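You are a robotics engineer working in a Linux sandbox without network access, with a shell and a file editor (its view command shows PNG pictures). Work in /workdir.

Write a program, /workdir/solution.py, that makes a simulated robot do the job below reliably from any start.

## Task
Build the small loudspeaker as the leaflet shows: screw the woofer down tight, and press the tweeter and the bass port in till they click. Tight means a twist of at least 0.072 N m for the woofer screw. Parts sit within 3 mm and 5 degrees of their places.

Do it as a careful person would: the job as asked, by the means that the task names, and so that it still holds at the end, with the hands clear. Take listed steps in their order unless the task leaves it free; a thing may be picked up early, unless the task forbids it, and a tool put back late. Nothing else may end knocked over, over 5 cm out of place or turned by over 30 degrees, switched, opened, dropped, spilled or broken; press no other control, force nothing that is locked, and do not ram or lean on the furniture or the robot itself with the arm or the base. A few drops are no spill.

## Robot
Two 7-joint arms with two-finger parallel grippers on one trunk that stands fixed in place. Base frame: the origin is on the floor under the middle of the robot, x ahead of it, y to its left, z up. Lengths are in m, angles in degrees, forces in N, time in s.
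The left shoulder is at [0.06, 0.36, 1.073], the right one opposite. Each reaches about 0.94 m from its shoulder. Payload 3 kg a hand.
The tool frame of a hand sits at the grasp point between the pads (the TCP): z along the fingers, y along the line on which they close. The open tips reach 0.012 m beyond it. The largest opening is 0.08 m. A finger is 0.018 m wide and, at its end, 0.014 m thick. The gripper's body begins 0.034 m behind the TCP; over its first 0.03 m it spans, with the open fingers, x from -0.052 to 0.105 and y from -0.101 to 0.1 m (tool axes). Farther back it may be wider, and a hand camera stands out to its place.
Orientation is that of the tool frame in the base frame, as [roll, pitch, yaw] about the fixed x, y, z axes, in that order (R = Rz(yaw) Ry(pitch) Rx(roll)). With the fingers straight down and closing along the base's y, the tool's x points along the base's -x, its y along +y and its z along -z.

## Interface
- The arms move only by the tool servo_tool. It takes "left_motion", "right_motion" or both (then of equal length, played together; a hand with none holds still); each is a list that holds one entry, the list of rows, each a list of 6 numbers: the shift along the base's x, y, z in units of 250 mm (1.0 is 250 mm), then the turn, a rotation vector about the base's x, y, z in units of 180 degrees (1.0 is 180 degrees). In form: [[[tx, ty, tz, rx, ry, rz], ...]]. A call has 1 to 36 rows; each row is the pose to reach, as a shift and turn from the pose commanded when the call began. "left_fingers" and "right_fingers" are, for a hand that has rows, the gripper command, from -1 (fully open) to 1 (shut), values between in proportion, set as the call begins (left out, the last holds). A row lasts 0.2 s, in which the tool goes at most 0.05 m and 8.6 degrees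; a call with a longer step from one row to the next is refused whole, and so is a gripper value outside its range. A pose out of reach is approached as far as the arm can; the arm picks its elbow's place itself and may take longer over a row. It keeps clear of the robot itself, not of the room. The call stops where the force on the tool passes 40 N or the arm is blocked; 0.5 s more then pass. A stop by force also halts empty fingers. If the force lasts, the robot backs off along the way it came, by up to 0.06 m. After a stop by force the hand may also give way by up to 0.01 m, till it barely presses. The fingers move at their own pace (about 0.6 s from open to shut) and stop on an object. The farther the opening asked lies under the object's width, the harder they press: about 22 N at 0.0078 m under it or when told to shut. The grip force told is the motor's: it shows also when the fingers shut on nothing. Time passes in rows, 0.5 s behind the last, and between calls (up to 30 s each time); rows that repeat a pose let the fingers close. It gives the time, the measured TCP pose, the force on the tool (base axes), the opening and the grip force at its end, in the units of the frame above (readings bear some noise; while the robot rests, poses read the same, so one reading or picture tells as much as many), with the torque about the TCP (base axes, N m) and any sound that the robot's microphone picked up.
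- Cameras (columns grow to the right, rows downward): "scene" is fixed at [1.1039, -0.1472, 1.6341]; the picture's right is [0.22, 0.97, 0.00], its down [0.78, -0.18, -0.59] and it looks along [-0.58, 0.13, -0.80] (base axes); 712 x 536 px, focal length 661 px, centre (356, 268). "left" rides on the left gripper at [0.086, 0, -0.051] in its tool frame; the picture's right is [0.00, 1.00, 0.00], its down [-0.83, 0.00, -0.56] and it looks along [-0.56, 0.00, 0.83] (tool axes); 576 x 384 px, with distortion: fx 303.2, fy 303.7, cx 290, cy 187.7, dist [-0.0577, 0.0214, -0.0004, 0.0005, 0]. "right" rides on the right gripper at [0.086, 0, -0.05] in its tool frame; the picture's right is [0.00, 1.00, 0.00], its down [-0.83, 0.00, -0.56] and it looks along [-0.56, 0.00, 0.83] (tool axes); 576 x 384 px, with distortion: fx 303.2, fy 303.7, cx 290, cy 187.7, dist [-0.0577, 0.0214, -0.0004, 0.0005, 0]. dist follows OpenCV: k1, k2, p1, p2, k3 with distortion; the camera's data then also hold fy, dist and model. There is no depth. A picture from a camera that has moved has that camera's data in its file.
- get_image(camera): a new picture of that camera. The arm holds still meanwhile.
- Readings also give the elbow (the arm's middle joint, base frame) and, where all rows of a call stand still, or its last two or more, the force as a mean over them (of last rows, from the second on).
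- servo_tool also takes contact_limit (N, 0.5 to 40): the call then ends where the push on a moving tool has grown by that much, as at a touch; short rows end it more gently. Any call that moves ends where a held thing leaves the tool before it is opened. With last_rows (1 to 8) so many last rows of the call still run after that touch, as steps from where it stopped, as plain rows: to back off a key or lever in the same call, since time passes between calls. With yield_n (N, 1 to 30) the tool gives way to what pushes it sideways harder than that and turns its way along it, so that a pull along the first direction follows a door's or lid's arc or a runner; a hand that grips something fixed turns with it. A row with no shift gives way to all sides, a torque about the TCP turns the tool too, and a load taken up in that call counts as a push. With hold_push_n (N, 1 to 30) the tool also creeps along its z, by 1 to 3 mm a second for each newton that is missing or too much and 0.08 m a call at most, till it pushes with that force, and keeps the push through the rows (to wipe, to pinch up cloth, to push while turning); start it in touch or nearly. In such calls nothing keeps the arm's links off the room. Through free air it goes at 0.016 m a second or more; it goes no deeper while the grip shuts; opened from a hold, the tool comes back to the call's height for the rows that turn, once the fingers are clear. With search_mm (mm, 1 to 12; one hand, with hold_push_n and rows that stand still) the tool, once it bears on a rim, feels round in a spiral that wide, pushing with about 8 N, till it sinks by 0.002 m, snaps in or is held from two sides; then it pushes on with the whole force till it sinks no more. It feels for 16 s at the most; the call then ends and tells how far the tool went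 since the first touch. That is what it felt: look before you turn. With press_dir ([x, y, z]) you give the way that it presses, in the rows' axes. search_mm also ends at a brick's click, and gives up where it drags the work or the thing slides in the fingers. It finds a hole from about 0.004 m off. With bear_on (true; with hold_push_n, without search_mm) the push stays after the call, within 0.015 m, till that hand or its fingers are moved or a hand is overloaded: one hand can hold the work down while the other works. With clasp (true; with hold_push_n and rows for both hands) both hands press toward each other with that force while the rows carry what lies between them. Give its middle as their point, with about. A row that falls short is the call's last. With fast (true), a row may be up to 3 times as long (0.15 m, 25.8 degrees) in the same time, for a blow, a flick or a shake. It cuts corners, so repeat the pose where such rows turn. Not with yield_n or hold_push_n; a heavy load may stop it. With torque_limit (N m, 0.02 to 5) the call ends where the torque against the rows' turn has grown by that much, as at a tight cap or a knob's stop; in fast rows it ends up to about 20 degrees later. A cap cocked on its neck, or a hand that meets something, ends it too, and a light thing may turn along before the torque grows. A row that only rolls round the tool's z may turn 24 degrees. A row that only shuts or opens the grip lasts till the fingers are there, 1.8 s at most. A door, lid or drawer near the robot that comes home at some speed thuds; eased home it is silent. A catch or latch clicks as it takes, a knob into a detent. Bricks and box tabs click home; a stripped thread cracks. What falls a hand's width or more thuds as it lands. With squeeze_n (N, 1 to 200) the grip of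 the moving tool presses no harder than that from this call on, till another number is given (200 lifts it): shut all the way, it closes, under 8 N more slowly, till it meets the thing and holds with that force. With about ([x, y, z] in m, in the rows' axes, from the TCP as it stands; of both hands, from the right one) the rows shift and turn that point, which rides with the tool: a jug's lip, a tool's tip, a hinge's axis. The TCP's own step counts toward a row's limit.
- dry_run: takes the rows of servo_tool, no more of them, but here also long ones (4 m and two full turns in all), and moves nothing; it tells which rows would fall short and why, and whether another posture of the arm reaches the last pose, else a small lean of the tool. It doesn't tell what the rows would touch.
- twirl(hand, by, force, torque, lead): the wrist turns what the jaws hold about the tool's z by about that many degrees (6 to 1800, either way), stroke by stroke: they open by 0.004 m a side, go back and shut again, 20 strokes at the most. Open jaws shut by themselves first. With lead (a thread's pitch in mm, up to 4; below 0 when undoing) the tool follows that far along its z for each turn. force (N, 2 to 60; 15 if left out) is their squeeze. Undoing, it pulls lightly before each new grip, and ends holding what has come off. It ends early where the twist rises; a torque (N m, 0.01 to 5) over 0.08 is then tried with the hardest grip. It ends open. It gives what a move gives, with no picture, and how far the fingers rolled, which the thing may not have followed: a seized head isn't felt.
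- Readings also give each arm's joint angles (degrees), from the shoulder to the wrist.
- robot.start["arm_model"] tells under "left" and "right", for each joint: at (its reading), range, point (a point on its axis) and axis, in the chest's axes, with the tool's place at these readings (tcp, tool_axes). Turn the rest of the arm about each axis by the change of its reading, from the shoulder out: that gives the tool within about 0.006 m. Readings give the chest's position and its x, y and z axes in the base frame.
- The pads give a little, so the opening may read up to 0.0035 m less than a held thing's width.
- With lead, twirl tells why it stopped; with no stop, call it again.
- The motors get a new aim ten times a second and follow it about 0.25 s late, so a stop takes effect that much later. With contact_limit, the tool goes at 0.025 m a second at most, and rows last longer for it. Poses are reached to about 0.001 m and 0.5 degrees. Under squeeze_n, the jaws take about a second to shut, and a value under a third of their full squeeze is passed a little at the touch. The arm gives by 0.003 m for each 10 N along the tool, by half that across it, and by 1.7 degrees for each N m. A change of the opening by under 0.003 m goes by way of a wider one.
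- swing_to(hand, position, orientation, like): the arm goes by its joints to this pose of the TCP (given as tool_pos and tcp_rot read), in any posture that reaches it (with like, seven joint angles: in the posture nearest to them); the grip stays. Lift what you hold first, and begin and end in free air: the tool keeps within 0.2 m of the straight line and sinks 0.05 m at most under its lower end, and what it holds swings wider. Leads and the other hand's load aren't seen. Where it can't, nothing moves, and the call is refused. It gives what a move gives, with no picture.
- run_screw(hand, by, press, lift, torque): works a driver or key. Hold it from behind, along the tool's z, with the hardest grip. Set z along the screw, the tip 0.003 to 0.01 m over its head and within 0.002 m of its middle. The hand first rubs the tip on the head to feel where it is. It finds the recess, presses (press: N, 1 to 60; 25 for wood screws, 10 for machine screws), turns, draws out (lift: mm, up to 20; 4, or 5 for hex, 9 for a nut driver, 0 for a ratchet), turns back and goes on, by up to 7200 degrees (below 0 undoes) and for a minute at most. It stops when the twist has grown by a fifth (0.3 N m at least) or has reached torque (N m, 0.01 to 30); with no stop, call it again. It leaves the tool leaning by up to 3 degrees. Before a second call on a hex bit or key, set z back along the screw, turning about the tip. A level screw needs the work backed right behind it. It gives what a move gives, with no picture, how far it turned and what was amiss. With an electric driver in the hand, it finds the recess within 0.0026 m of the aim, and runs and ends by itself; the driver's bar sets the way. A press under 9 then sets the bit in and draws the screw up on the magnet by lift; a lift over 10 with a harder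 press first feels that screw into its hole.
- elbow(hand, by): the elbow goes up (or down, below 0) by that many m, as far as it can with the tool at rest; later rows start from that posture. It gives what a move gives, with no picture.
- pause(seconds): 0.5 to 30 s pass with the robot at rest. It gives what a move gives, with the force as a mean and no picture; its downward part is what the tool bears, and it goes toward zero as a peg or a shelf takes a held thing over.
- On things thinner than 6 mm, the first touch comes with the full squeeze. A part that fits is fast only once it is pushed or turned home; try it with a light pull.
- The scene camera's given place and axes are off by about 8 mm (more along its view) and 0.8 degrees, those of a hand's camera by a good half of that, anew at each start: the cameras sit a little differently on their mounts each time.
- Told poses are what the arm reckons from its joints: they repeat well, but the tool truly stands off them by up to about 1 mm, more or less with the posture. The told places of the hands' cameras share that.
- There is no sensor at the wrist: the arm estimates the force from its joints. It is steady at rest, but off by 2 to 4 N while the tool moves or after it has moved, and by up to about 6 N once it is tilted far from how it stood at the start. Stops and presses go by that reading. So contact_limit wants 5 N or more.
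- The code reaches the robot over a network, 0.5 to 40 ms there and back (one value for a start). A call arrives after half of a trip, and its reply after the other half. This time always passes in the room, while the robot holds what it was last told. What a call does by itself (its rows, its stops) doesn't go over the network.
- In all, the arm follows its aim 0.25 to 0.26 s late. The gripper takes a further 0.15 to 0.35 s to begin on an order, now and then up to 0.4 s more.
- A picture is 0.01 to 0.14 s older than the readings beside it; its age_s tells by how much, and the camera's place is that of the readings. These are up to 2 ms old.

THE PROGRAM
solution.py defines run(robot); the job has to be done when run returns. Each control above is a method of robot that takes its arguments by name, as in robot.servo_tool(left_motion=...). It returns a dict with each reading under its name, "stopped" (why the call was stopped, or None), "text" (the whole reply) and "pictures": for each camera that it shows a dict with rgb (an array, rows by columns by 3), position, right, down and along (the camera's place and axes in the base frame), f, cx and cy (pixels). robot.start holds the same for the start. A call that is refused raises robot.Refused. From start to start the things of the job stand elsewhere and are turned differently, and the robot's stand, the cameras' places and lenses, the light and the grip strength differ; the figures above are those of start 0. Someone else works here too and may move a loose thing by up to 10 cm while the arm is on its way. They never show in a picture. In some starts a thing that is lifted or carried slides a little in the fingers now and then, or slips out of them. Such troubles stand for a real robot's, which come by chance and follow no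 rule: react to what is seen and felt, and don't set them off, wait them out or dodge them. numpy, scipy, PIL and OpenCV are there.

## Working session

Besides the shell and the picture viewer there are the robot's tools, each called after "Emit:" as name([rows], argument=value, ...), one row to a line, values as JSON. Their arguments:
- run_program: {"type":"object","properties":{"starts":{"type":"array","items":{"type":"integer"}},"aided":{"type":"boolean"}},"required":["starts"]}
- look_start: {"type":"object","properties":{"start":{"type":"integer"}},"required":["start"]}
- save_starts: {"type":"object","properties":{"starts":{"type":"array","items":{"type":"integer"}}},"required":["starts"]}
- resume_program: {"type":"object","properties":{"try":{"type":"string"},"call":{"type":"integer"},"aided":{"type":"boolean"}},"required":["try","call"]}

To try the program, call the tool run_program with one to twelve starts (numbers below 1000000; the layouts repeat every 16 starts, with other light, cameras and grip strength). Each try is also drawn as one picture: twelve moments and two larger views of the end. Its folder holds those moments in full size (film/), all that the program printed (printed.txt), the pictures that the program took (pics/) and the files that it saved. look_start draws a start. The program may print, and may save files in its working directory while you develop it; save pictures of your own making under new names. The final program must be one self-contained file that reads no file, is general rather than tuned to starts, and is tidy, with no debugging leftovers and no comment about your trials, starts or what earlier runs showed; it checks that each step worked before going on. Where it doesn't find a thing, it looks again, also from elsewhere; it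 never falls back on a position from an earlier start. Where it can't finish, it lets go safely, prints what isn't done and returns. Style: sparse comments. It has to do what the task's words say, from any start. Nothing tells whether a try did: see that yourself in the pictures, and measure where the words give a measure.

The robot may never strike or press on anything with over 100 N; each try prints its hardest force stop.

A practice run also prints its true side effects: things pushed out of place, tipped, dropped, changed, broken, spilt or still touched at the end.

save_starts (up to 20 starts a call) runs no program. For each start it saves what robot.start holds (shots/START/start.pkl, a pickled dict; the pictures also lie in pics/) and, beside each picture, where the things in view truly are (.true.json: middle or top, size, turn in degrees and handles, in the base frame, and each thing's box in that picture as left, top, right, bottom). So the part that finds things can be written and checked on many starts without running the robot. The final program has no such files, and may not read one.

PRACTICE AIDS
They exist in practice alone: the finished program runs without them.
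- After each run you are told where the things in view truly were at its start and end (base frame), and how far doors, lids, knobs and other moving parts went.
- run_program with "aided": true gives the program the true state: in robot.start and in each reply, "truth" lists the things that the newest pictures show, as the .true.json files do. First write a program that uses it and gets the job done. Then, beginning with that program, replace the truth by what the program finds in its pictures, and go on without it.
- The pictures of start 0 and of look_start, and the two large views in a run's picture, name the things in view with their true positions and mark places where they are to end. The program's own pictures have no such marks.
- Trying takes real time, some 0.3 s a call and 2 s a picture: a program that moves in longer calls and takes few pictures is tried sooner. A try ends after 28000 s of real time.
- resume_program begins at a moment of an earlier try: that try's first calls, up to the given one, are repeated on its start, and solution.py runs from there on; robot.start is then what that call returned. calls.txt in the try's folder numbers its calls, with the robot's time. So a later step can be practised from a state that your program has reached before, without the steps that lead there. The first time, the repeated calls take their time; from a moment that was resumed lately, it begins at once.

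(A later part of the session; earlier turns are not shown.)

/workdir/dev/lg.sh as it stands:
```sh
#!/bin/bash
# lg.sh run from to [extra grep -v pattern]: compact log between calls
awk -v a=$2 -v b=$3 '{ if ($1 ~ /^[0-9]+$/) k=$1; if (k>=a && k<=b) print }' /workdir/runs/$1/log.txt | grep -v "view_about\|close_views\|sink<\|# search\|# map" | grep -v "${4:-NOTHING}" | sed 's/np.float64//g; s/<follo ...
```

Emit:
run_program(starts=[310,311,312,313,314,315,317,321,323,316], aided=true)

```text
start 310: the program ran to its end; ended at 639 s after 350 calls; force stops 2, the hardest at 40 N; side effects: none; picture: runs/081_start310/film.png
truly, at the start (base frame, m): loudspeaker cabinet middle [0.55, 0.071, 0.78], turned 6.0 degrees; woofer middle [0.406, 0.094, 0.753], turned -78.0 degrees; woofer screw middle [0.548, 0.261, 0.74], turned 129.0 degrees; woofer screw middle [0.683, -0.043, 0.74], turned 73.0 degrees; woofer screw middle [0.814, 0.095, 0.74], turned 36.0 degrees; woofer screw middle [0.597, -0.057, 0.74], turned 131.0 degrees; tweeter middle [0.419, 0.271, 0.742], turned -79.0 degrees; bass port middle [0.434, -0.014, 0.762], turned -56.0 degrees; loudspeaker leaflet middle [0.607, 0.432, 0.863], turned -1.0 degrees; electric cross screwdriver middle [0.726, 0.229, 0.889], turned 0.0 degrees; way bar (green end pushed in: it drives in; red: o middle [0.726, 0.224, 0.838], slid to 0.005 (shut -0.005, open 0.005); electric cross screwdriver shaft middle [0.726, 0.23, 0.785], turned to -0.0 degrees (shut 0.0, open 360.0)
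truly, at the end (base frame, m): loudspeaker cabinet middle [0.551, 0.07, 0.78], turned 6.0 degrees; woofer middle [0.551, 0.07, 0.819], turned -83.0 degrees; woofer screw middle [0.578, 0.104, 0.827], turned 23.0 degrees; woofer screw middle [0.585, 0.042, 0.827], turned 31.0 degrees; woofer screw middle [0.523, 0.036, 0.827], turned -46.0 degrees; woofer screw middle [0.516, 0.097, 0.827], turned -145.0 degrees; tweeter middle [0.544, 0.136, 0.827], turned -73.0 degrees; bass port middle [0.558, 0.003, 0.803], turned -110.0 degrees
truly, parts that move: way bar (green end pushed in: it drives in; red: o slides from -5 (shut) to 5 (open) mm: 5 at the start, 5 to 5 on the way, 5 at the end; electric cross screwdriver shaft turns from 0 (shut) to 360 (open) degrees: -0 at the start, -9792.6 to -0 on the way, -9792.6 at the end
  call 255 run_down<drive<drive_screws ['stopped in row 1 (left hand): the force on the tool passed its limit at 40 N (the readings']
  call 295 fingers<grasp<take<fetch<fit ['stopped in row 1 (left hand): the force on the tool passed its limit at 40 N (the readings']
  call 296 fingers<grasp<take<fetch<fit ['stopped in row 1 (left hand): the held thing left the tool; the commanded pose is now the ']
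The loudspeaker is built.
calls 350 t 639.0

start 311: the program ran to its end; ended at 674 s after 364 calls; force stops 5, the hardest at 40 N; side effects: none; picture: runs/081_start311/film.png
truly, at the start (base frame, m): loudspeaker cabinet middle [0.555, 0.038, 0.78], turned 0.0 degrees; woofer middle [0.426, 0.023, 0.753], turned -69.0 degrees; woofer screw middle [0.84, 0.074, 0.74], turned -51.0 degrees; woofer screw middle [0.485, -0.104, 0.74], turned 88.0 degrees; woofer screw middle [0.594, 0.17, 0.74], turned -57.0 degrees; woofer screw middle [0.597, -0.085, 0.74], turned -87.0 degrees; tweeter middle [0.43, 0.142, 0.742], turned 0.0 degrees; bass port middle [0.472, 0.228, 0.762], turned -21.0 degrees; electric cross screwdriver middle [0.72, 0.196, 0.889], turned 6.0 degrees; loudspeaker leaflet middle [0.632, 0.391, 0.863], turned -4.0 degrees; way bar (green end pushed in: it drives in; red: o middle [0.721, 0.191, 0.838], slid to 0.005 (shut -0.005, open 0.005); electric cross screwdriver shaft middle [0.72, 0.196, 0.785], turned to -0.0 degrees (shut 0.0, open 360.0); cross screwdriver middle [0.731, -0.058, 0.745], turned -7.0 degrees; yellow screwdriver block middle [0.72, 0.197, 0.765], turned 6.0 degrees; woofer screw block middle [0.715, 0.023, 0.742], turned 0.0 degrees; driver valve middle [0.899, -0.042, 0.786], turned -115.0 degrees
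truly, at the end (base frame, m): loudspeaker cabinet middle [0.554, 0.035, 0.78], turned -1.0 degrees; woofer middle [0.554, 0.035, 0.819], turned -91.0 degrees; woofer screw middle [0.584, 0.004, 0.827], turned -62.0 degrees; woofer screw middle [0.523, 0.067, 0.827], turned -155.0 degrees; woofer screw middle [0.585, 0.066, 0.827], turned 49.0 degrees; woofer screw middle [0.522, 0.005, 0.827], turned -53.0 degrees; tweeter middle [0.555, 0.102, 0.827], turned 41.0 degrees; bass port middle [0.553, -0.032, 0.803], turned -71.0 degrees
truly, parts that move: way bar (green end pushed in: it drives in; red: o slides from -5 (shut) to 5 (open) mm: 5 at the start, 5 to 5 on the way, 5 at the end; electric cross screwdriver shaft turns from 0 (shut) to 360 (open) degrees: -0 at the start, -10151.1 to -0 on the way, -10151.1 at the end
  call 44 retreat<travel<reach<close_vie ['right hand out of reach, approached as far as the arm can: row 21 (row 21: the arm is stre']
  call 235 run_down<drive<drive_screws ['stopped in row 7 (left hand): the force on the tool passed its limit at 40 N (the readings']
  call 238 run_down<drive<drive_screws ['stopped in row 1 (left hand): the force on the tool passed its limit at 40 N (the readings']
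  call 250 run_down<drive<drive_screws ['stopped in row 30 (left hand): the force on the tool passed its limit at 40 N (the reading']
  call 265 run_down<drive<drive_screws ['stopped in row 30 (left hand): the force on the tool passed its limit at 40 N (the reading']
  call 281 run_down<drive<drive_screws ['stopped in row 9 (left hand): the force on the tool passed its limit at 40 N (the readings']
The loudspeaker is built.
calls 364 t 673.6

start 312: the program ran to its end; ended at 663 s after 374 calls; force stops 0; side effects: none; picture: runs/081_start312/film.png
truly, at the start (base frame, m): loudspeaker cabinet middle [0.559, -0.021, 0.78], turned -3.0 degrees; woofer middle [0.426, 0.009, 0.753], turned -14.0 degrees; woofer screw middle [0.651, -0.151, 0.74], turned 115.0 degrees; woofer screw middle [0.514, 0.113, 0.74], turned -147.0 degrees; woofer screw middle [0.642, 0.065, 0.74], turned 39.0 degrees; woofer screw middle [0.76, 0.016, 0.74], turned -2.0 degrees; tweeter middle [0.467, 0.127, 0.742], turned 103.0 degrees; bass port middle [0.454, -0.113, 0.762], turned 7.0 degrees; electric cross screwdriver middle [0.723, 0.138, 0.889], turned 8.0 degrees; way bar (green end pushed in: it drives in; red: o middle [0.723, 0.133, 0.838], slid to 0.005 (shut -0.005, open 0.005); loudspeaker leaflet middle [0.64, 0.356, 0.863], turned 14.0 degrees; electric cross screwdriver shaft middle [0.723, 0.138, 0.785], turned to -0.0 degrees (shut 0.0, open 360.0); yellow screwdriver block middle [0.722, 0.139, 0.765], turned 8.0 degrees; power valve middle [0.899, 0.068, 0.804], turned -75.0 degrees; woofer screw block middle [0.715, -0.027, 0.742], turned 0.0 degrees; cross screwdriver middle [0.74, -0.098, 0.745], turned -1.0 degrees
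truly, at the end (base frame, m): loudspeaker cabinet middle [0.53, -0.021, 0.78], turned 10.0 degrees; woofer middle [0.53, -0.021, 0.819], turned 10.0 degrees; woofer screw middle [0.566, -0.046, 0.827], turned -42.0 degrees; woofer screw middle [0.494, 0.004, 0.827], turned 42.0 degrees; woofer screw middle [0.505, -0.057, 0.827], turned 178.0 degrees; woofer screw middle [0.555, 0.015, 0.827], turned 18.0 degrees; tweeter middle [0.518, 0.045, 0.827], turned 98.0 degrees; bass port middle [0.542, -0.087, 0.803], turned 146.0 degrees
truly, parts that move: way bar (green end pushed in: it drives in; red: o slides from -5 (shut) to 5 (open) mm: 5 at the start, 5 to 5 on the way, 5 at the end; electric cross screwdriver shaft turns from 0 (shut) to 360 (open) degrees: -0 at the start, -10483.1 to -0 on the way, -10483.1 at the end
The loudspeaker is built.
calls 374 t 662.5

start 313: the program ran to its end; ended at 768 s after 410 calls; force stops 1, the hardest at 40 N; side effects: none; picture: runs/081_start313/film.png
truly, at the start (base frame, m): loudspeaker cabinet middle [0.562, -0.002, 0.78], turned 3.0 degrees; woofer middle [0.404, 0.03, 0.753], turned -102.0 degrees; woofer screw middle [0.545, 0.124, 0.74], turned -96.0 degrees; woofer screw middle [0.839, 0.025, 0.74], turned -143.0 degrees; woofer screw middle [0.482, 0.031, 0.74], turned 15.0 degrees; woofer screw middle [0.659, 0.009, 0.74], turned 57.0 degrees; tweeter middle [0.534, 0.17, 0.742], turned -98.0 degrees; bass port middle [0.412, -0.126, 0.762], turned 63.0 degrees; loudspeaker leaflet middle [0.578, 0.358, 0.863], turned 6.0 degrees; electric cross screwdriver middle [0.707, 0.09, 0.889], turned 13.0 degrees; cross screwdriver middle [0.752, -0.105, 0.745], turned 1.0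 degrees; way bar (green end pushed in: it drives in; red: o middle [0.708, 0.086, 0.838], slid to 0.005 (shut -0.005, open 0.005); woofer screw block middle [0.715, -0.027, 0.742], turned 0.0 degrees; electric cross screwdriver shaft middle [0.707, 0.091, 0.785], turned to -0.0 degrees (shut 0.0, open 360.0); driver valve middle [0.899, -0.092, 0.786], turned -115.0 degrees; yellow screwdriver block middle [0.707, 0.092, 0.765], turned 13.0 degrees
truly, at the end (base frame, m): loudspeaker cabinet middle [0.56, -0.003, 0.78], turned 3.0 degrees; woofer middle [0.56, -0.003, 0.819], turned -87.0 degrees; woofer screw middle [0.528, 0.027, 0.827], turned -36.0 degrees; woofer screw middle [0.531, -0.035, 0.827], turned -150.0 degrees; woofer screw middle [0.593, -0.032, 0.827], turned 59.0 degrees; woofer screw middle [0.59, 0.029, 0.827], turned -129.0 degrees; tweeter middle [0.557, 0.064, 0.827], turned -102.0 degrees; bass port middle [0.563, -0.07, 0.803], turned 4.0 degrees
truly, parts that move: way bar (green end pushed in: it drives in; red: o slides from -5 (shut) to 5 (open) mm: 5 at the start, 5 to 5 on the way, 5 at the end; electric cross screwdriver shaft turns from 0 (shut) to 360 (open) degrees: -0 at the start, -10652.3 to -0 on the way, -10652.3 at the end
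Setback: Trouble('the woofer is not where it was seen') call 54 pic 20 ['fit', 'fetch', 'take', 'grasp', 'locate']
  call 328 run_down<drive<drive_screws ['stopped in row 3 (left hand): the force on the tool passed its limit at 40 N (the readings']
The loudspeaker is built.
calls 410 t 768.3

start 314: the program ran to its end; ended at 750 s after 410 calls; force stops 2, the hardest at 40 N; side effects: none; picture: runs/081_start314/film.png
truly, at the start (base frame, m): loudspeaker cabinet middle [0.545, 0.071, 0.78], turned 5.0 degrees; woofer middle [0.412, 0.164, 0.753], turned 135.0 degrees; woofer screw middle [0.445, 0.031, 0.74], turned 0.0 degrees; woofer screw middle [0.629, 0.052, 0.74], turned 24.0 degrees; woofer screw middle [0.63, 0.207, 0.74], turned 63.0 degrees; woofer screw middle [0.711, 0.105, 0.74], turned -45.0 degrees; tweeter middle [0.533, 0.26, 0.742], turned -153.0 degrees; bass port middle [0.398, 0.032, 0.762], turned 40.0 degrees; loudspeaker leaflet middle [0.668, 0.433, 0.863], turned 3.0 degrees; electric cross screwdriver middle [0.709, 0.197, 0.889], turned 8.0 degrees; way bar (green end pushed in: it drives in; red: o middle [0.71, 0.193, 0.838], slid to 0.005 (shut -0.005, open 0.005); electric cross screwdriver shaft middle [0.709, 0.198, 0.785], turned to -0.0 degrees (shut 0.0, open 360.0); yellow screwdriver block middle [0.709, 0.198, 0.765], turned 8.0 degrees
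truly, at the end (base frame, m): loudspeaker cabinet middle [0.545, 0.071, 0.78], turned 4.0 degrees; woofer middle [0.545, 0.071, 0.819], turned 95.0 degrees; woofer screw middle [0.517, 0.038, 0.827], turned 108.0 degrees; woofer screw middle [0.579, 0.043, 0.827], turned 105.0 degrees; woofer screw middle [0.512, 0.1, 0.827], turned -67.0 degrees; woofer screw middle [0.574, 0.105, 0.827], turned -70.0 degrees; tweeter middle [0.541, 0.138, 0.827], turned 15.0 degrees; bass port middle [0.55, 0.005, 0.803], turned 14.0 degrees
truly, parts that move: way bar (green end pushed in: it drives in; red: o slides from -5 (shut) to 5 (open) mm: 5 at the start, 5 to 5 on the way, 5 at the end; electric cross screwdriver shaft turns from 0 (shut) to 360 (open) degrees: -0 at the start, -10991.8 to -0 on the way, -10991.8 at the end
  call 316 run_down<drive<drive_screws ['stopped in row 3 (left hand): the force on the tool passed its limit at 40 N (the readings']
  call 331 run_down<drive<drive_screws ['stopped in row 30 (left hand): the force on the tool passed its limit at 40 N (the reading']
The loudspeaker is built.
calls 410 t 749.7

start 315: the program ran to its end; ended at 725 s after 385 calls; force stops 0; side effects: none; picture: runs/081_start315/film.png
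truly, at the start (base frame, m): loudspeaker cabinet middle [0.545, 0.003, 0.78], turned -1.0 degrees; woofer middle [0.407, -0.032, 0.753], turned 0.0 degrees; woofer screw middle [0.657, -0.141, 0.74], turned -173.0 degrees; woofer screw middle [0.498, -0.153, 0.74], turned 56.0 degrees; woofer screw middle [0.799, 0.06, 0.74], turned 51.0 degrees; woofer screw middle [0.706, -0.063, 0.74], turned 81.0 degrees; tweeter middle [0.377, 0.154, 0.742], turned 170.0 degrees; bass port middle [0.409, -0.11, 0.762], turned -67.0 degrees; electric cross screwdriver middle [0.68, 0.117, 0.889], turned 28.0 degrees; loudspeaker leaflet middle [0.596, 0.328, 0.863], turned -10.0 degrees; way bar (green end pushed in: it drives in; red: o middle [0.682, 0.113, 0.838], slid to 0.005 (shut -0.005, open 0.005); electric cross screwdriver shaft middle [0.68, 0.118, 0.785], turned to -0.0 degrees (shut 0.0, open 360.0); yellow screwdriver block middle [0.68, 0.118, 0.765], turned 28.0 degrees; cross screwdriver middle [0.74, -0.1, 0.745], turned 0.0 degrees; woofer screw block middle [0.715, -0.027, 0.742], turned 0.0 degrees; power valve middle [0.899, 0.068, 0.804], turned -75.0 degrees
truly, at the end (base frame, m): loudspeaker cabinet middle [0.544, 0.002, 0.78], turned -1.0 degrees; woofer middle [0.544, 0.002, 0.819], turned 91.0 degrees; woofer screw middle [0.576, 0.033, 0.827], turned -158.0 degrees; woofer screw middle [0.514, 0.034, 0.827], turned 135.0 degrees; woofer screw middle [0.513, -0.028, 0.827], turned 160.0 degrees; woofer screw middle [0.575, -0.029, 0.827], turned 18.0 degrees; tweeter middle [0.545, 0.069, 0.827], turned -145.0 degrees; bass port middle [0.544, -0.065, 0.803], turned -173.0 degrees
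truly, parts that move: way bar (green end pushed in: it drives in; red: o slides from -5 (shut) to 5 (open) mm: 5 at the start, 5 to 5 on the way, 5 at the end; electric cross screwdriver shaft turns from 0 (shut) to 360 (open) degrees: -0 at the start, -10429.6 to -0 on the way, -10429.6 at the end
The loudspeaker is built.
calls 385 t 725.4

start 317: the program ran to its end; ended at 845 s after 457 calls; force stops 3, the hardest at 40 N; side effects: none; picture: runs/081_start317/film.png
truly, at the start (base frame, m): loudspeaker cabinet middle [0.554, 0.062, 0.78], turned 5.0 degrees; woofer middle [0.423, 0.268, 0.753], turned -90.0 degrees; woofer screw middle [0.349, 0.063, 0.74], turned 15.0 degrees; woofer screw middle [0.643, 0.216, 0.74], turned -87.0 degrees; woofer screw middle [0.453, 0.177, 0.74], turned 145.0 degrees; woofer screw middle [0.789, 0.109, 0.74], turned -176.0 degrees; tweeter middle [0.54, 0.252, 0.742], turned -108.0 degrees; bass port middle [0.433, 0.113, 0.762], turned 84.0 degrees; loudspeaker leaflet middle [0.57, 0.45, 0.863], turned -4.0 degrees; cross screwdriver middle [0.755, -0.001, 0.745], turned 14.0 degrees; electric cross screwdriver middle [0.732, 0.188, 0.889], turned -21.0 degrees; woofer screw block middle [0.715, 0.073, 0.742], turned 0.0 degrees; way bar (green end pushed in: it drives in; red: o middle [0.73, 0.184, 0.838], slid to 0.005 (shut -0.005, open 0.005); driver valve middle [0.899, 0.008, 0.786], turned -115.0 degrees; power valve middle [0.899, 0.088, 0.804], turned -130.0 degrees; electric cross screwdriver shaft middle [0.732, 0.189, 0.785], turned to -0.0 degrees (shut 0.0, open 360.0)
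truly, at the end (base frame, m): loudspeaker cabinet middle [0.554, 0.062, 0.78], turned 5.0 degrees; woofer middle [0.555, 0.062, 0.819], turned -84.0 degrees; woofer screw middle [0.526, 0.029, 0.827], turned -155.0 degrees; woofer screw middle [0.583, 0.096, 0.827], turned 65.0 degrees; woofer screw middle [0.521, 0.091, 0.827], turned -88.0 degrees; woofer screw middle [0.588, 0.034, 0.827], turned 172.0 degrees; tweeter middle [0.549, 0.129, 0.827], turned -89.0 degrees; bass port middle [0.56, -0.004, 0.803], turned 45.0 degrees
truly, parts that move: way bar (green end pushed in: it drives in; red: o slides from -5 (shut) to 5 (open) mm: 5 at the start, 5 to 5 on the way, 5 at the end; electric cross screwdriver shaft turns from 0 (shut) to 360 (open) degrees: -0 at the start, -10064.9 to -0 on the way, -10064.9 at the end
  call 173 move<follow_route<travel<aim<g ['heard: thud', 'stopped in row 7 (right hand): the held thing left the tool; the commanded pose is now the']
Setback: Trouble('the screw left the fingers') call 174 pic 42 ['fit', 'gauge_beside', 'aim', 'travel', 'go', 'follow_route', 'move', 'servo']
  call 244 feel<put_down<lay_out<fetch<fi ['stopped in row 10 (left hand): the force on the tool passed its limit at 40 N (the reading']
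  call 339 run_down<drive<drive_screws ['stopped in row 30 (left hand): the force on the tool passed its limit at 40 N (the reading']
  call 354 run_down<drive<drive_screws ['stopped in row 26 (left hand): the force on the tool passed its limit at 40 N (the reading']
The loudspeaker is built.
calls 457 t 845.4

start 321: the program ran to its end; ended at 1039 s after 543 calls; force stops 4, the hardest at 40 N; side effects: none; picture: runs/081_start321/film.png
truly, at the start (base frame, m): loudspeaker cabinet middle [0.555, -0.012, 0.78], turned 0.0 degrees; woofer middle [0.42, 0.03, 0.753], turned -175.0 degrees; woofer screw middle [0.341, -0.01, 0.74], turned -177.0 degrees; woofer screw middle [0.631, 0.127, 0.74], turned -6.0 degrees; woofer screw middle [0.843, -0.062, 0.74], turned 62.0 degrees; woofer screw middle [0.719, -0.137, 0.74], turned -67.0 degrees; tweeter middle [0.52, 0.165, 0.742], turned -166.0 degrees; bass port middle [0.384, -0.053, 0.762], turned -177.0 degrees; loudspeaker leaflet middle [0.633, 0.342, 0.863], turned 4.0 degrees; electric cross screwdriver middle [0.722, 0.127, 0.889], turned -9.0 degrees; way bar (green end pushed in: it drives in; red: o middle [0.721, 0.123, 0.838], slid to 0.005 (shut -0.005, open 0.005); cross screwdriver middle [0.74, -0.1, 0.745], turned 0.0 degrees; woofer screw block middle [0.715, -0.027, 0.742], turned 0.0 degrees; electric cross screwdriver shaft middle [0.722, 0.128, 0.785], turned to -0.0 degrees (shut 0.0, open 360.0); yellow screwdriver block middle [0.722, 0.128, 0.765], turned -9.0 degrees; driver valve middle [0.899, -0.092, 0.786], turned -115.0 degrees
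truly, at the end (base frame, m): loudspeaker cabinet middle [0.555, -0.012, 0.78], turned 0.0 degrees; woofer middle [0.555, -0.012, 0.819], turned 180.0 degrees; woofer screw middle [0.524, -0.043, 0.827], turned -171.0 degrees; woofer screw middle [0.524, 0.019, 0.827], turned -144.0 degrees; woofer screw middle [0.586, 0.019, 0.827], turned 176.0 degrees; woofer screw middle [0.586, -0.043, 0.827], turned -110.0 degrees; tweeter middle [0.555, 0.055, 0.827], turned 130.0 degrees; bass port middle [0.555, -0.079, 0.803], turned 108.0 degrees
truly, parts that move: way bar (green end pushed in: it drives in; red: o slides from -5 (shut) to 5 (open) mm: 5 at the start, 5 to 5 on the way, 5 at the end; electric cross screwdriver shaft turns from 0 (shut) to 360 (open) degrees: -0 at the start, -10081.6 to -0 on the way, -10081.6 at the end
  call 66 retreat<travel<reach<close_vie ['right hand out of reach, approached as far as the arm can: row 26 (row 26: the arm is stre']
Setback: Trouble('the woofer is not where it was seen') call 80 pic 28 ['fit', 'fetch', 'take', 'grasp', 'locate']
  call 170 move<follow_route<travel<aim<g ['heard: thud']
Setback: Trouble('the screw left the fingers') call 171 pic 50 ['fit', 'gauge_beside', 'aim', 'travel', 'go', 'follow_route', 'move', 'servo']
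  call 380 run_down<drive<drive_screws ['stopped in row 30 (left hand): the force on the tool passed its limit at 40 N (the reading']
  call 410 run_down<drive<drive_screws ['stopped in row 29 (left hand): the force on the tool passed its limit at 40 N (the reading']
  call 426 run_down<drive<drive_screws ['stopped in row 11 (left hand): the force on the tool passed its limit at 40 N (the reading']
  call 429 run_down<drive<drive_screws ['stopped in row 4 (left hand): the force on the tool passed its limit at 40 N (the readings']
  call 460 move<follow_route<travel<aim<i ['heard: thud', 'stopped in row 7 (left hand): the held thing left the tool; the commanded pose is now the ']
Setback: Trouble('the tweeter left the fingers') call 461 pic 105 ['fit', 'insert', 'aim', 'travel', 'go', 'follow_route', 'move', 'servo']
The loudspeaker is built.
calls 543 t 1039.2

start 323: the program ran to its end; ended at 682 s after 372 calls; force stops 1, the hardest at 40 N; side effects: none; picture: runs/081_start323/film.png
truly, at the start (base frame, m): loudspeaker cabinet middle [0.527, -0.002, 0.78], turned 3.0 degrees; woofer middle [0.538, 0.168, 0.753], turned -91.0 degrees; woofer screw middle [0.365, -0.05, 0.74], turned 75.0 degrees; woofer screw middle [0.61, 0.133, 0.74], turned -167.0 degrees; woofer screw middle [0.607, -0.142, 0.74], turned 38.0 degrees; woofer screw middle [0.628, 0.029, 0.74], turned 100.0 degrees; tweeter middle [0.411, 0.141, 0.742], turned 161.0 degrees; bass port middle [0.389, -0.006, 0.762], turned 173.0 degrees; electric cross screwdriver middle [0.717, 0.112, 0.889], turned -17.0 degrees; loudspeaker leaflet middle [0.576, 0.328, 0.863], turned 2.0 degrees; way bar (green end pushed in: it drives in; red: o middle [0.715, 0.108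, 0.838], slid to 0.005 (shut -0.005, open 0.005); electric cross screwdriver shaft middle [0.717, 0.113, 0.785], turned to -0.0 degrees (shut 0.0, open 360.0); yellow screwdriver block middle [0.717, 0.113, 0.765], turned -17.0 degrees; cross screwdriver middle [0.74, -0.1, 0.745], turned -11.0 degrees; woofer screw block middle [0.715, -0.027, 0.742], turned 0.0 degrees
truly, at the end (base frame, m): loudspeaker cabinet middle [0.527, -0.003, 0.78], turned 3.0 degrees; woofer middle [0.527, -0.003, 0.819], turned -87.0 degrees; woofer screw middle [0.494, 0.027, 0.827], turned -96.0 degrees; woofer screw middle [0.556, 0.03, 0.827], turned -56.0 degrees; woofer screw middle [0.497, -0.035, 0.827], turned -164.0 degrees; woofer screw middle [0.559, -0.032, 0.827], turned -58.0 degrees; tweeter middle [0.523, 0.064, 0.827], turned -120.0 degrees; bass port middle [0.53, -0.07, 0.803], turned 101.0 degrees
truly, parts that move: way bar (green end pushed in: it drives in; red: o slides from -5 (shut) to 5 (open) mm: 5 at the start, 5 to 5 on the way, 5 at the end; electric cross screwdriver shaft turns from 0 (shut) to 360 (open) degrees: -0 at the start, -10131.5 to -0 on the way, -10131.5 at the end
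  call 239 run_down<drive<drive_screws ['stopped in row 2 (left hand): the force on the tool passed its limit at 40 N (the readings']
The loudspeaker is built.
calls 372 t 681.7

start 316: the program ran to its end; ended at 826 s after 426 calls; force stops 1, the hardest at 40 N; side effects: none; picture: runs/081_start316/film.png
truly, at the start (base frame, m): loudspeaker cabinet middle [0.555, -0.012, 0.78], turned 0.0 degrees; woofer middle [0.426, -0.016, 0.753], turned 24.0 degrees; woofer screw middle [0.478, -0.149, 0.74], turned -128.0 degrees; woofer screw middle [0.642, 0.115, 0.74], turned -150.0 degrees; woofer screw middle [0.8, -0.043, 0.74], turned 134.0 degrees; woofer screw middle [0.559, 0.108, 0.74], turned 54.0 degrees; tweeter middle [0.387, 0.088, 0.742], turned 83.0 degrees; bass port middle [0.493, 0.128, 0.762], turned 168.0 degrees; loudspeaker leaflet middle [0.591, 0.319, 0.863], turned -7.0 degrees; electric cross screwdriver middle [0.725, 0.089, 0.889], turned -13.0 degrees; way bar (green end pushed in: it drives in; red: o middle [0.724, 0.085, 0.838], slid to 0.005 (shut -0.005, open 0.005); cross screwdriver middle [0.732, -0.09, 0.745], turned -4.0 degrees; electric cross screwdriver shaft middle [0.725, 0.09, 0.785], turned to -0.0 degrees (shut 0.0, open 360.0); yellow screwdriver block middle [0.726, 0.09, 0.765], turned -13.0 degrees; woofer screw block middle [0.715, -0.027, 0.742], turned 0.0 degrees
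truly, at the end (base frame, m): loudspeaker cabinet middle [0.554, -0.015, 0.78], turned 0.0 degrees; woofer middle [0.553, -0.014, 0.819], turned 0.0 degrees; woofer screw middle [0.522, 0.016, 0.827], turned 125.0 degrees; woofer screw middle [0.584, 0.016, 0.827], turned -12.0 degrees; woofer screw middle [0.585, -0.046, 0.827], turned 74.0 degrees; woofer screw middle [0.523, -0.046, 0.827], turned 108.0 degrees; tweeter middle [0.553, 0.052, 0.827], turned 173.0 degrees; bass port middle [0.554, -0.082, 0.803], turned 18.0 degrees
truly, parts that move: way bar (green end pushed in: it drives in; red: o slides from -5 (shut) to 5 (open) mm: 5 at the start, 5 to 5 on the way, 5 at the end; electric cross screwdriver shaft turns from 0 (shut) to 360 (open) degrees: -0 at the start, -10238.2 to -0 on the way, -10238.2 at the end
Setback: Trouble('the screw is not in its place') call 171 pic 41 ['fit']
  call 277 run_down<drive<drive_screws ['stopped in row 7 (left hand): the force on the tool passed its limit at 40 N (the readings']
The loudspeaker is built.
calls 426 t 825.5
```

```bash
cd /workdir; W=200 dev/lg.sh 081_start310 288 302; echo; W=200 dev/lg.sh 081_start316 160 173; echo; W=200 dev/lg.sh 081_start317 236 250; grep -h "# run_down" runs/081*/log.txt | cut -c1-60 | sort | uniq -c | sort -rn | head -40
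```

```text
   # in_seat 0.48 screw err [-0.   0.4  0. ] yaw 52.1 tilt 0.1/0 off [ 0.2 -0.1  0. ] -0.0
   # in_seat 0.59 screw err [-0.1  0.9 -0.2] yaw -16.9 tilt 0.1/0 off [ 0.1  0.1 -0.2] -0.0
   # in_seat 0.60 screw err [ 0.2  1.5 -0.3] yaw -28.9 tilt 0.1/0 off [ 0.1  0.3 -0.3] -0.0
   # in_seat 0.52 screw err [-0.6  1.5 -0.2] yaw -24.9 tilt 0.0/0 off [-0.1  0.3 -0.2] -0.0
291 l move<reach<approach<grasp<take [0.419,0.2701,0.7855] [179.5,-15.1,100.2] w0.058 q[-10,15,22,152,-48,27,-23] 
292 pic 62 left grasp<take
   # locate 0.69 tweeter err [0.7 0.1 0.5] yaw 79.0 tilt 0.0/0
293 l feel<grasp<take [0.4199,0.2696,0.762] [179.6,-15.1,100.2] w0.058 q[-8,20,19,150,-54,26,-17] 
294 l feel<grasp<take [0.4203,0.2694,0.755] [179.6,-15.1,100.1] w0.058 q[-7,22,18,149,-56,26,-16] 
295 l fingers<grasp<take [0.4202,0.2695,0.7551] [179.7,-15.1,100.1] w0.0412 q[-7,22,18,149,-56,26,-16] ['stopped in row 1 (left hand): the force on the tool passed its limit at 40 N (the readings are 
296 l fingers<grasp<take [0.42,0.2695,0.755] [179.7,-15.1,100.1] w0.0412 q[-7,22,18,149,-56,26,-16] ['stopped in row 1 (left hand): the held thing left the tool; the commanded pose is now the measured
297 pic 63 left take
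   # gripped 0.72 tweeter err [-0.2  0.3  0.5] yaw 78.1 tilt 0.4/0 hand [-79.9  15.1   0.3]
   # place (0,(1.687538997430238e-14),(0.004))
298 l move<aim [0.4198,0.2703,0.8751] [179.8,-15.1,100.1] w0.0412 q[-12,-4,29,156,-20,36,-46] 
299 l move<aim [0.5438,0.1357,0.8688] [179.7,-14.4,106.2] w0.0412 q[-2,23,30,122,-28,52,-26] 
300 pic 64 left aim
   # locate 0.60 cabinet err [-0.2  0.5 -0. ] yaw 0.2 tilt 0.0/0
   # held 0.74 tweeter err [0.8 0.2 0.2] yaw 78.1 tilt 0.5/1
301 l move<aim [0.5438,0.1355,0.8694] [-180.0,-14.8,106.1] w0.0412 q[-2,23,30,122,-28,52,-26] 

160 pic 39 right aim
   # locate 0.78 cabinet err [-0.4 -0.3  0. ] yaw -0.0 tilt 0.0/0
   # held 0.21 screw err [-0.2  0.1 -0.8] yaw -52.3 tilt 0.4/0
161 r move<aim [0.5222,0.0197,0.8701] [-179.4,-30.5,-42.3] w0.008 q[16,30,32,114,-60,56,-51] 
165 r feel [0.5212,0.0196,0.8502] [-179.4,-30.4,-42.3] w0.008 q[17,32,31,114,-62,55,-49] 
166 r feel [0.5214,0.0197,0.8477] [-179.4,-30.5,-42.4] w0.008 q[17,33,31,114,-62,55,-49] 
167 pic 40 right still_upright
   # held 0.21 screw err [-0.7  0.4 -1.2] yaw -52.9 tilt 0.5/0
168 r fingers<release<fit [0.5211,0.0198,0.8468] [-179.4,-30.5,-42.4] w0.0191 q[17,33,31,114,-62,55,-48] 
169 r rise<release<fit [0.5208,0.02,0.8763] [-179.4,-30.5,-42.3] w0.0191 q[16,29,32,114,-59,56,-51] 
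170 pic 41 right fit
   # locate 0.80 cabinet err [-0.1 -0.3  0. ] yaw -0.0 tilt 0.0/0
   # in_seat 0.45 screw err [ 0.1 -0.3  1. ] yaw -21.0 tilt 0.2/0 off [ 0.2 -0.   1. ] 0.0
171 r fingers<take_back<fit [0.5207,0.0203,0.8764] [-179.4,-30.5,-42.3] w0.0 q[16,29,32,114,-59,56,-51] 
   # SETBACK Trouble('the screw is not in its place') 

236 l feel<grasp<take<lay_out [0.4441,0.0628,0.7527] [179.8,-34.7,37.5] w0.0318 q[34,31,10,131,-77,40,-30] 
237 l feel<grasp<take<lay_out [0.4443,0.0627,0.7465] [179.8,-34.7,37.5] w0.0318 q[34,32,9,131,-78,40,-29] 
238 l feel<grasp<take<lay_out [0.444,0.0629,0.7459] [179.8,-34.6,37.4] w0.0318 q[34,32,9,131,-78,40,-29] ['touch']
239 l feel<grasp<take<lay_out [0.4442,0.0628,0.7459] [179.8,-34.7,37.5] w0.0318 q[34,32,9,131,-78,40,-29] ['touch']
240 l fingers<grasp<take<lay_out [0.4442,0.0628,0.7459] [179.8,-34.7,37.5] w0.0026 q[34,32,9,131,-78,40,-29] 
241 l fingers<grasp<take<lay_out [0.4442,0.0628,0.7459] [179.8,-34.7,37.5] w0.0026 q[34,32,9,131,-78,40,-29] 
242 l move<reach<put_down<lay_out [0.445,0.0632,0.8353] [179.9,-34.6,37.4] w0.0026 q[32,18,13,137,-67,42,-42] 
243 l move<reach<put_down<lay_out [0.4187,0.2619,0.7616] [179.7,-34.8,37.5] w0.0026 q[18,19,1,152,-110,31,-15] 
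244 l feel<put_down<lay_out [0.4179,0.2622,0.7457] [179.8,-34.7,37.4] w0.0026 q[18,22,1,150,-113,32,-12] ['stopped in row 10 (left hand): the force on the tool passed its limit at 40 N (the readings a
245 l fingers<release<put_down<lay_out [0.4178,0.2622,0.7457] [179.7,-34.7,37.4] w0.0137 q[18,22,1,150,-113,32,-12] 
246 l rise<release<put_down<lay_out [0.4182,0.2626,0.7755] [179.8,-34.7,37.4] w0.0137 q[18,16,1,153,-108,30,-18] 
      5    # run_down (np.True_, np.True_) sunk 8.5
      4    # run_down (np.True_, np.True_) sunk 8.8
      4    # run_down (np.True_, np.True_) sunk 8.6
      3    # run_down (np.True_, np.True_) sunk 8.9
      3    # run_down (np.True_, np.True_) sunk 8.2
      2    # run_down (np.True_, np.True_) sunk 9.2
      2    # run_down (np.True_, np.True_) sunk 9.0
      2    # run_down (np.True_, np.True_) sunk 8.3
      2    # run_down (np.True_, np.True_) sunk 8.1
      2    # run_down (np.True_, np.True_) sunk 8.0
      2    # run_down (np.True_, np.True_) sunk 11.5
      1    # run_down (np.True_, np.True_) sunk 9.8
      1    # run_down (np.True_, np.True_) sunk 9.4
      1    # run_down (np.True_, np.True_) sunk 9.3
      1    # run_down (np.True_, np.True_) sunk 8.7
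      1    # run_down (np.True_, np.True_) sunk 8.4
      1    # run_down (np.True_, np.True_) sunk 7.7
      1    # run_down (np.True_, np.True_) sunk 7.6
      1    # run_down (np.True_, np.True_) sunk 10.7
      1    # run_down (np.True_, np.True_) sunk 10.5
      1    # run_down (np.True_, np.False_) sunk 9.2
```

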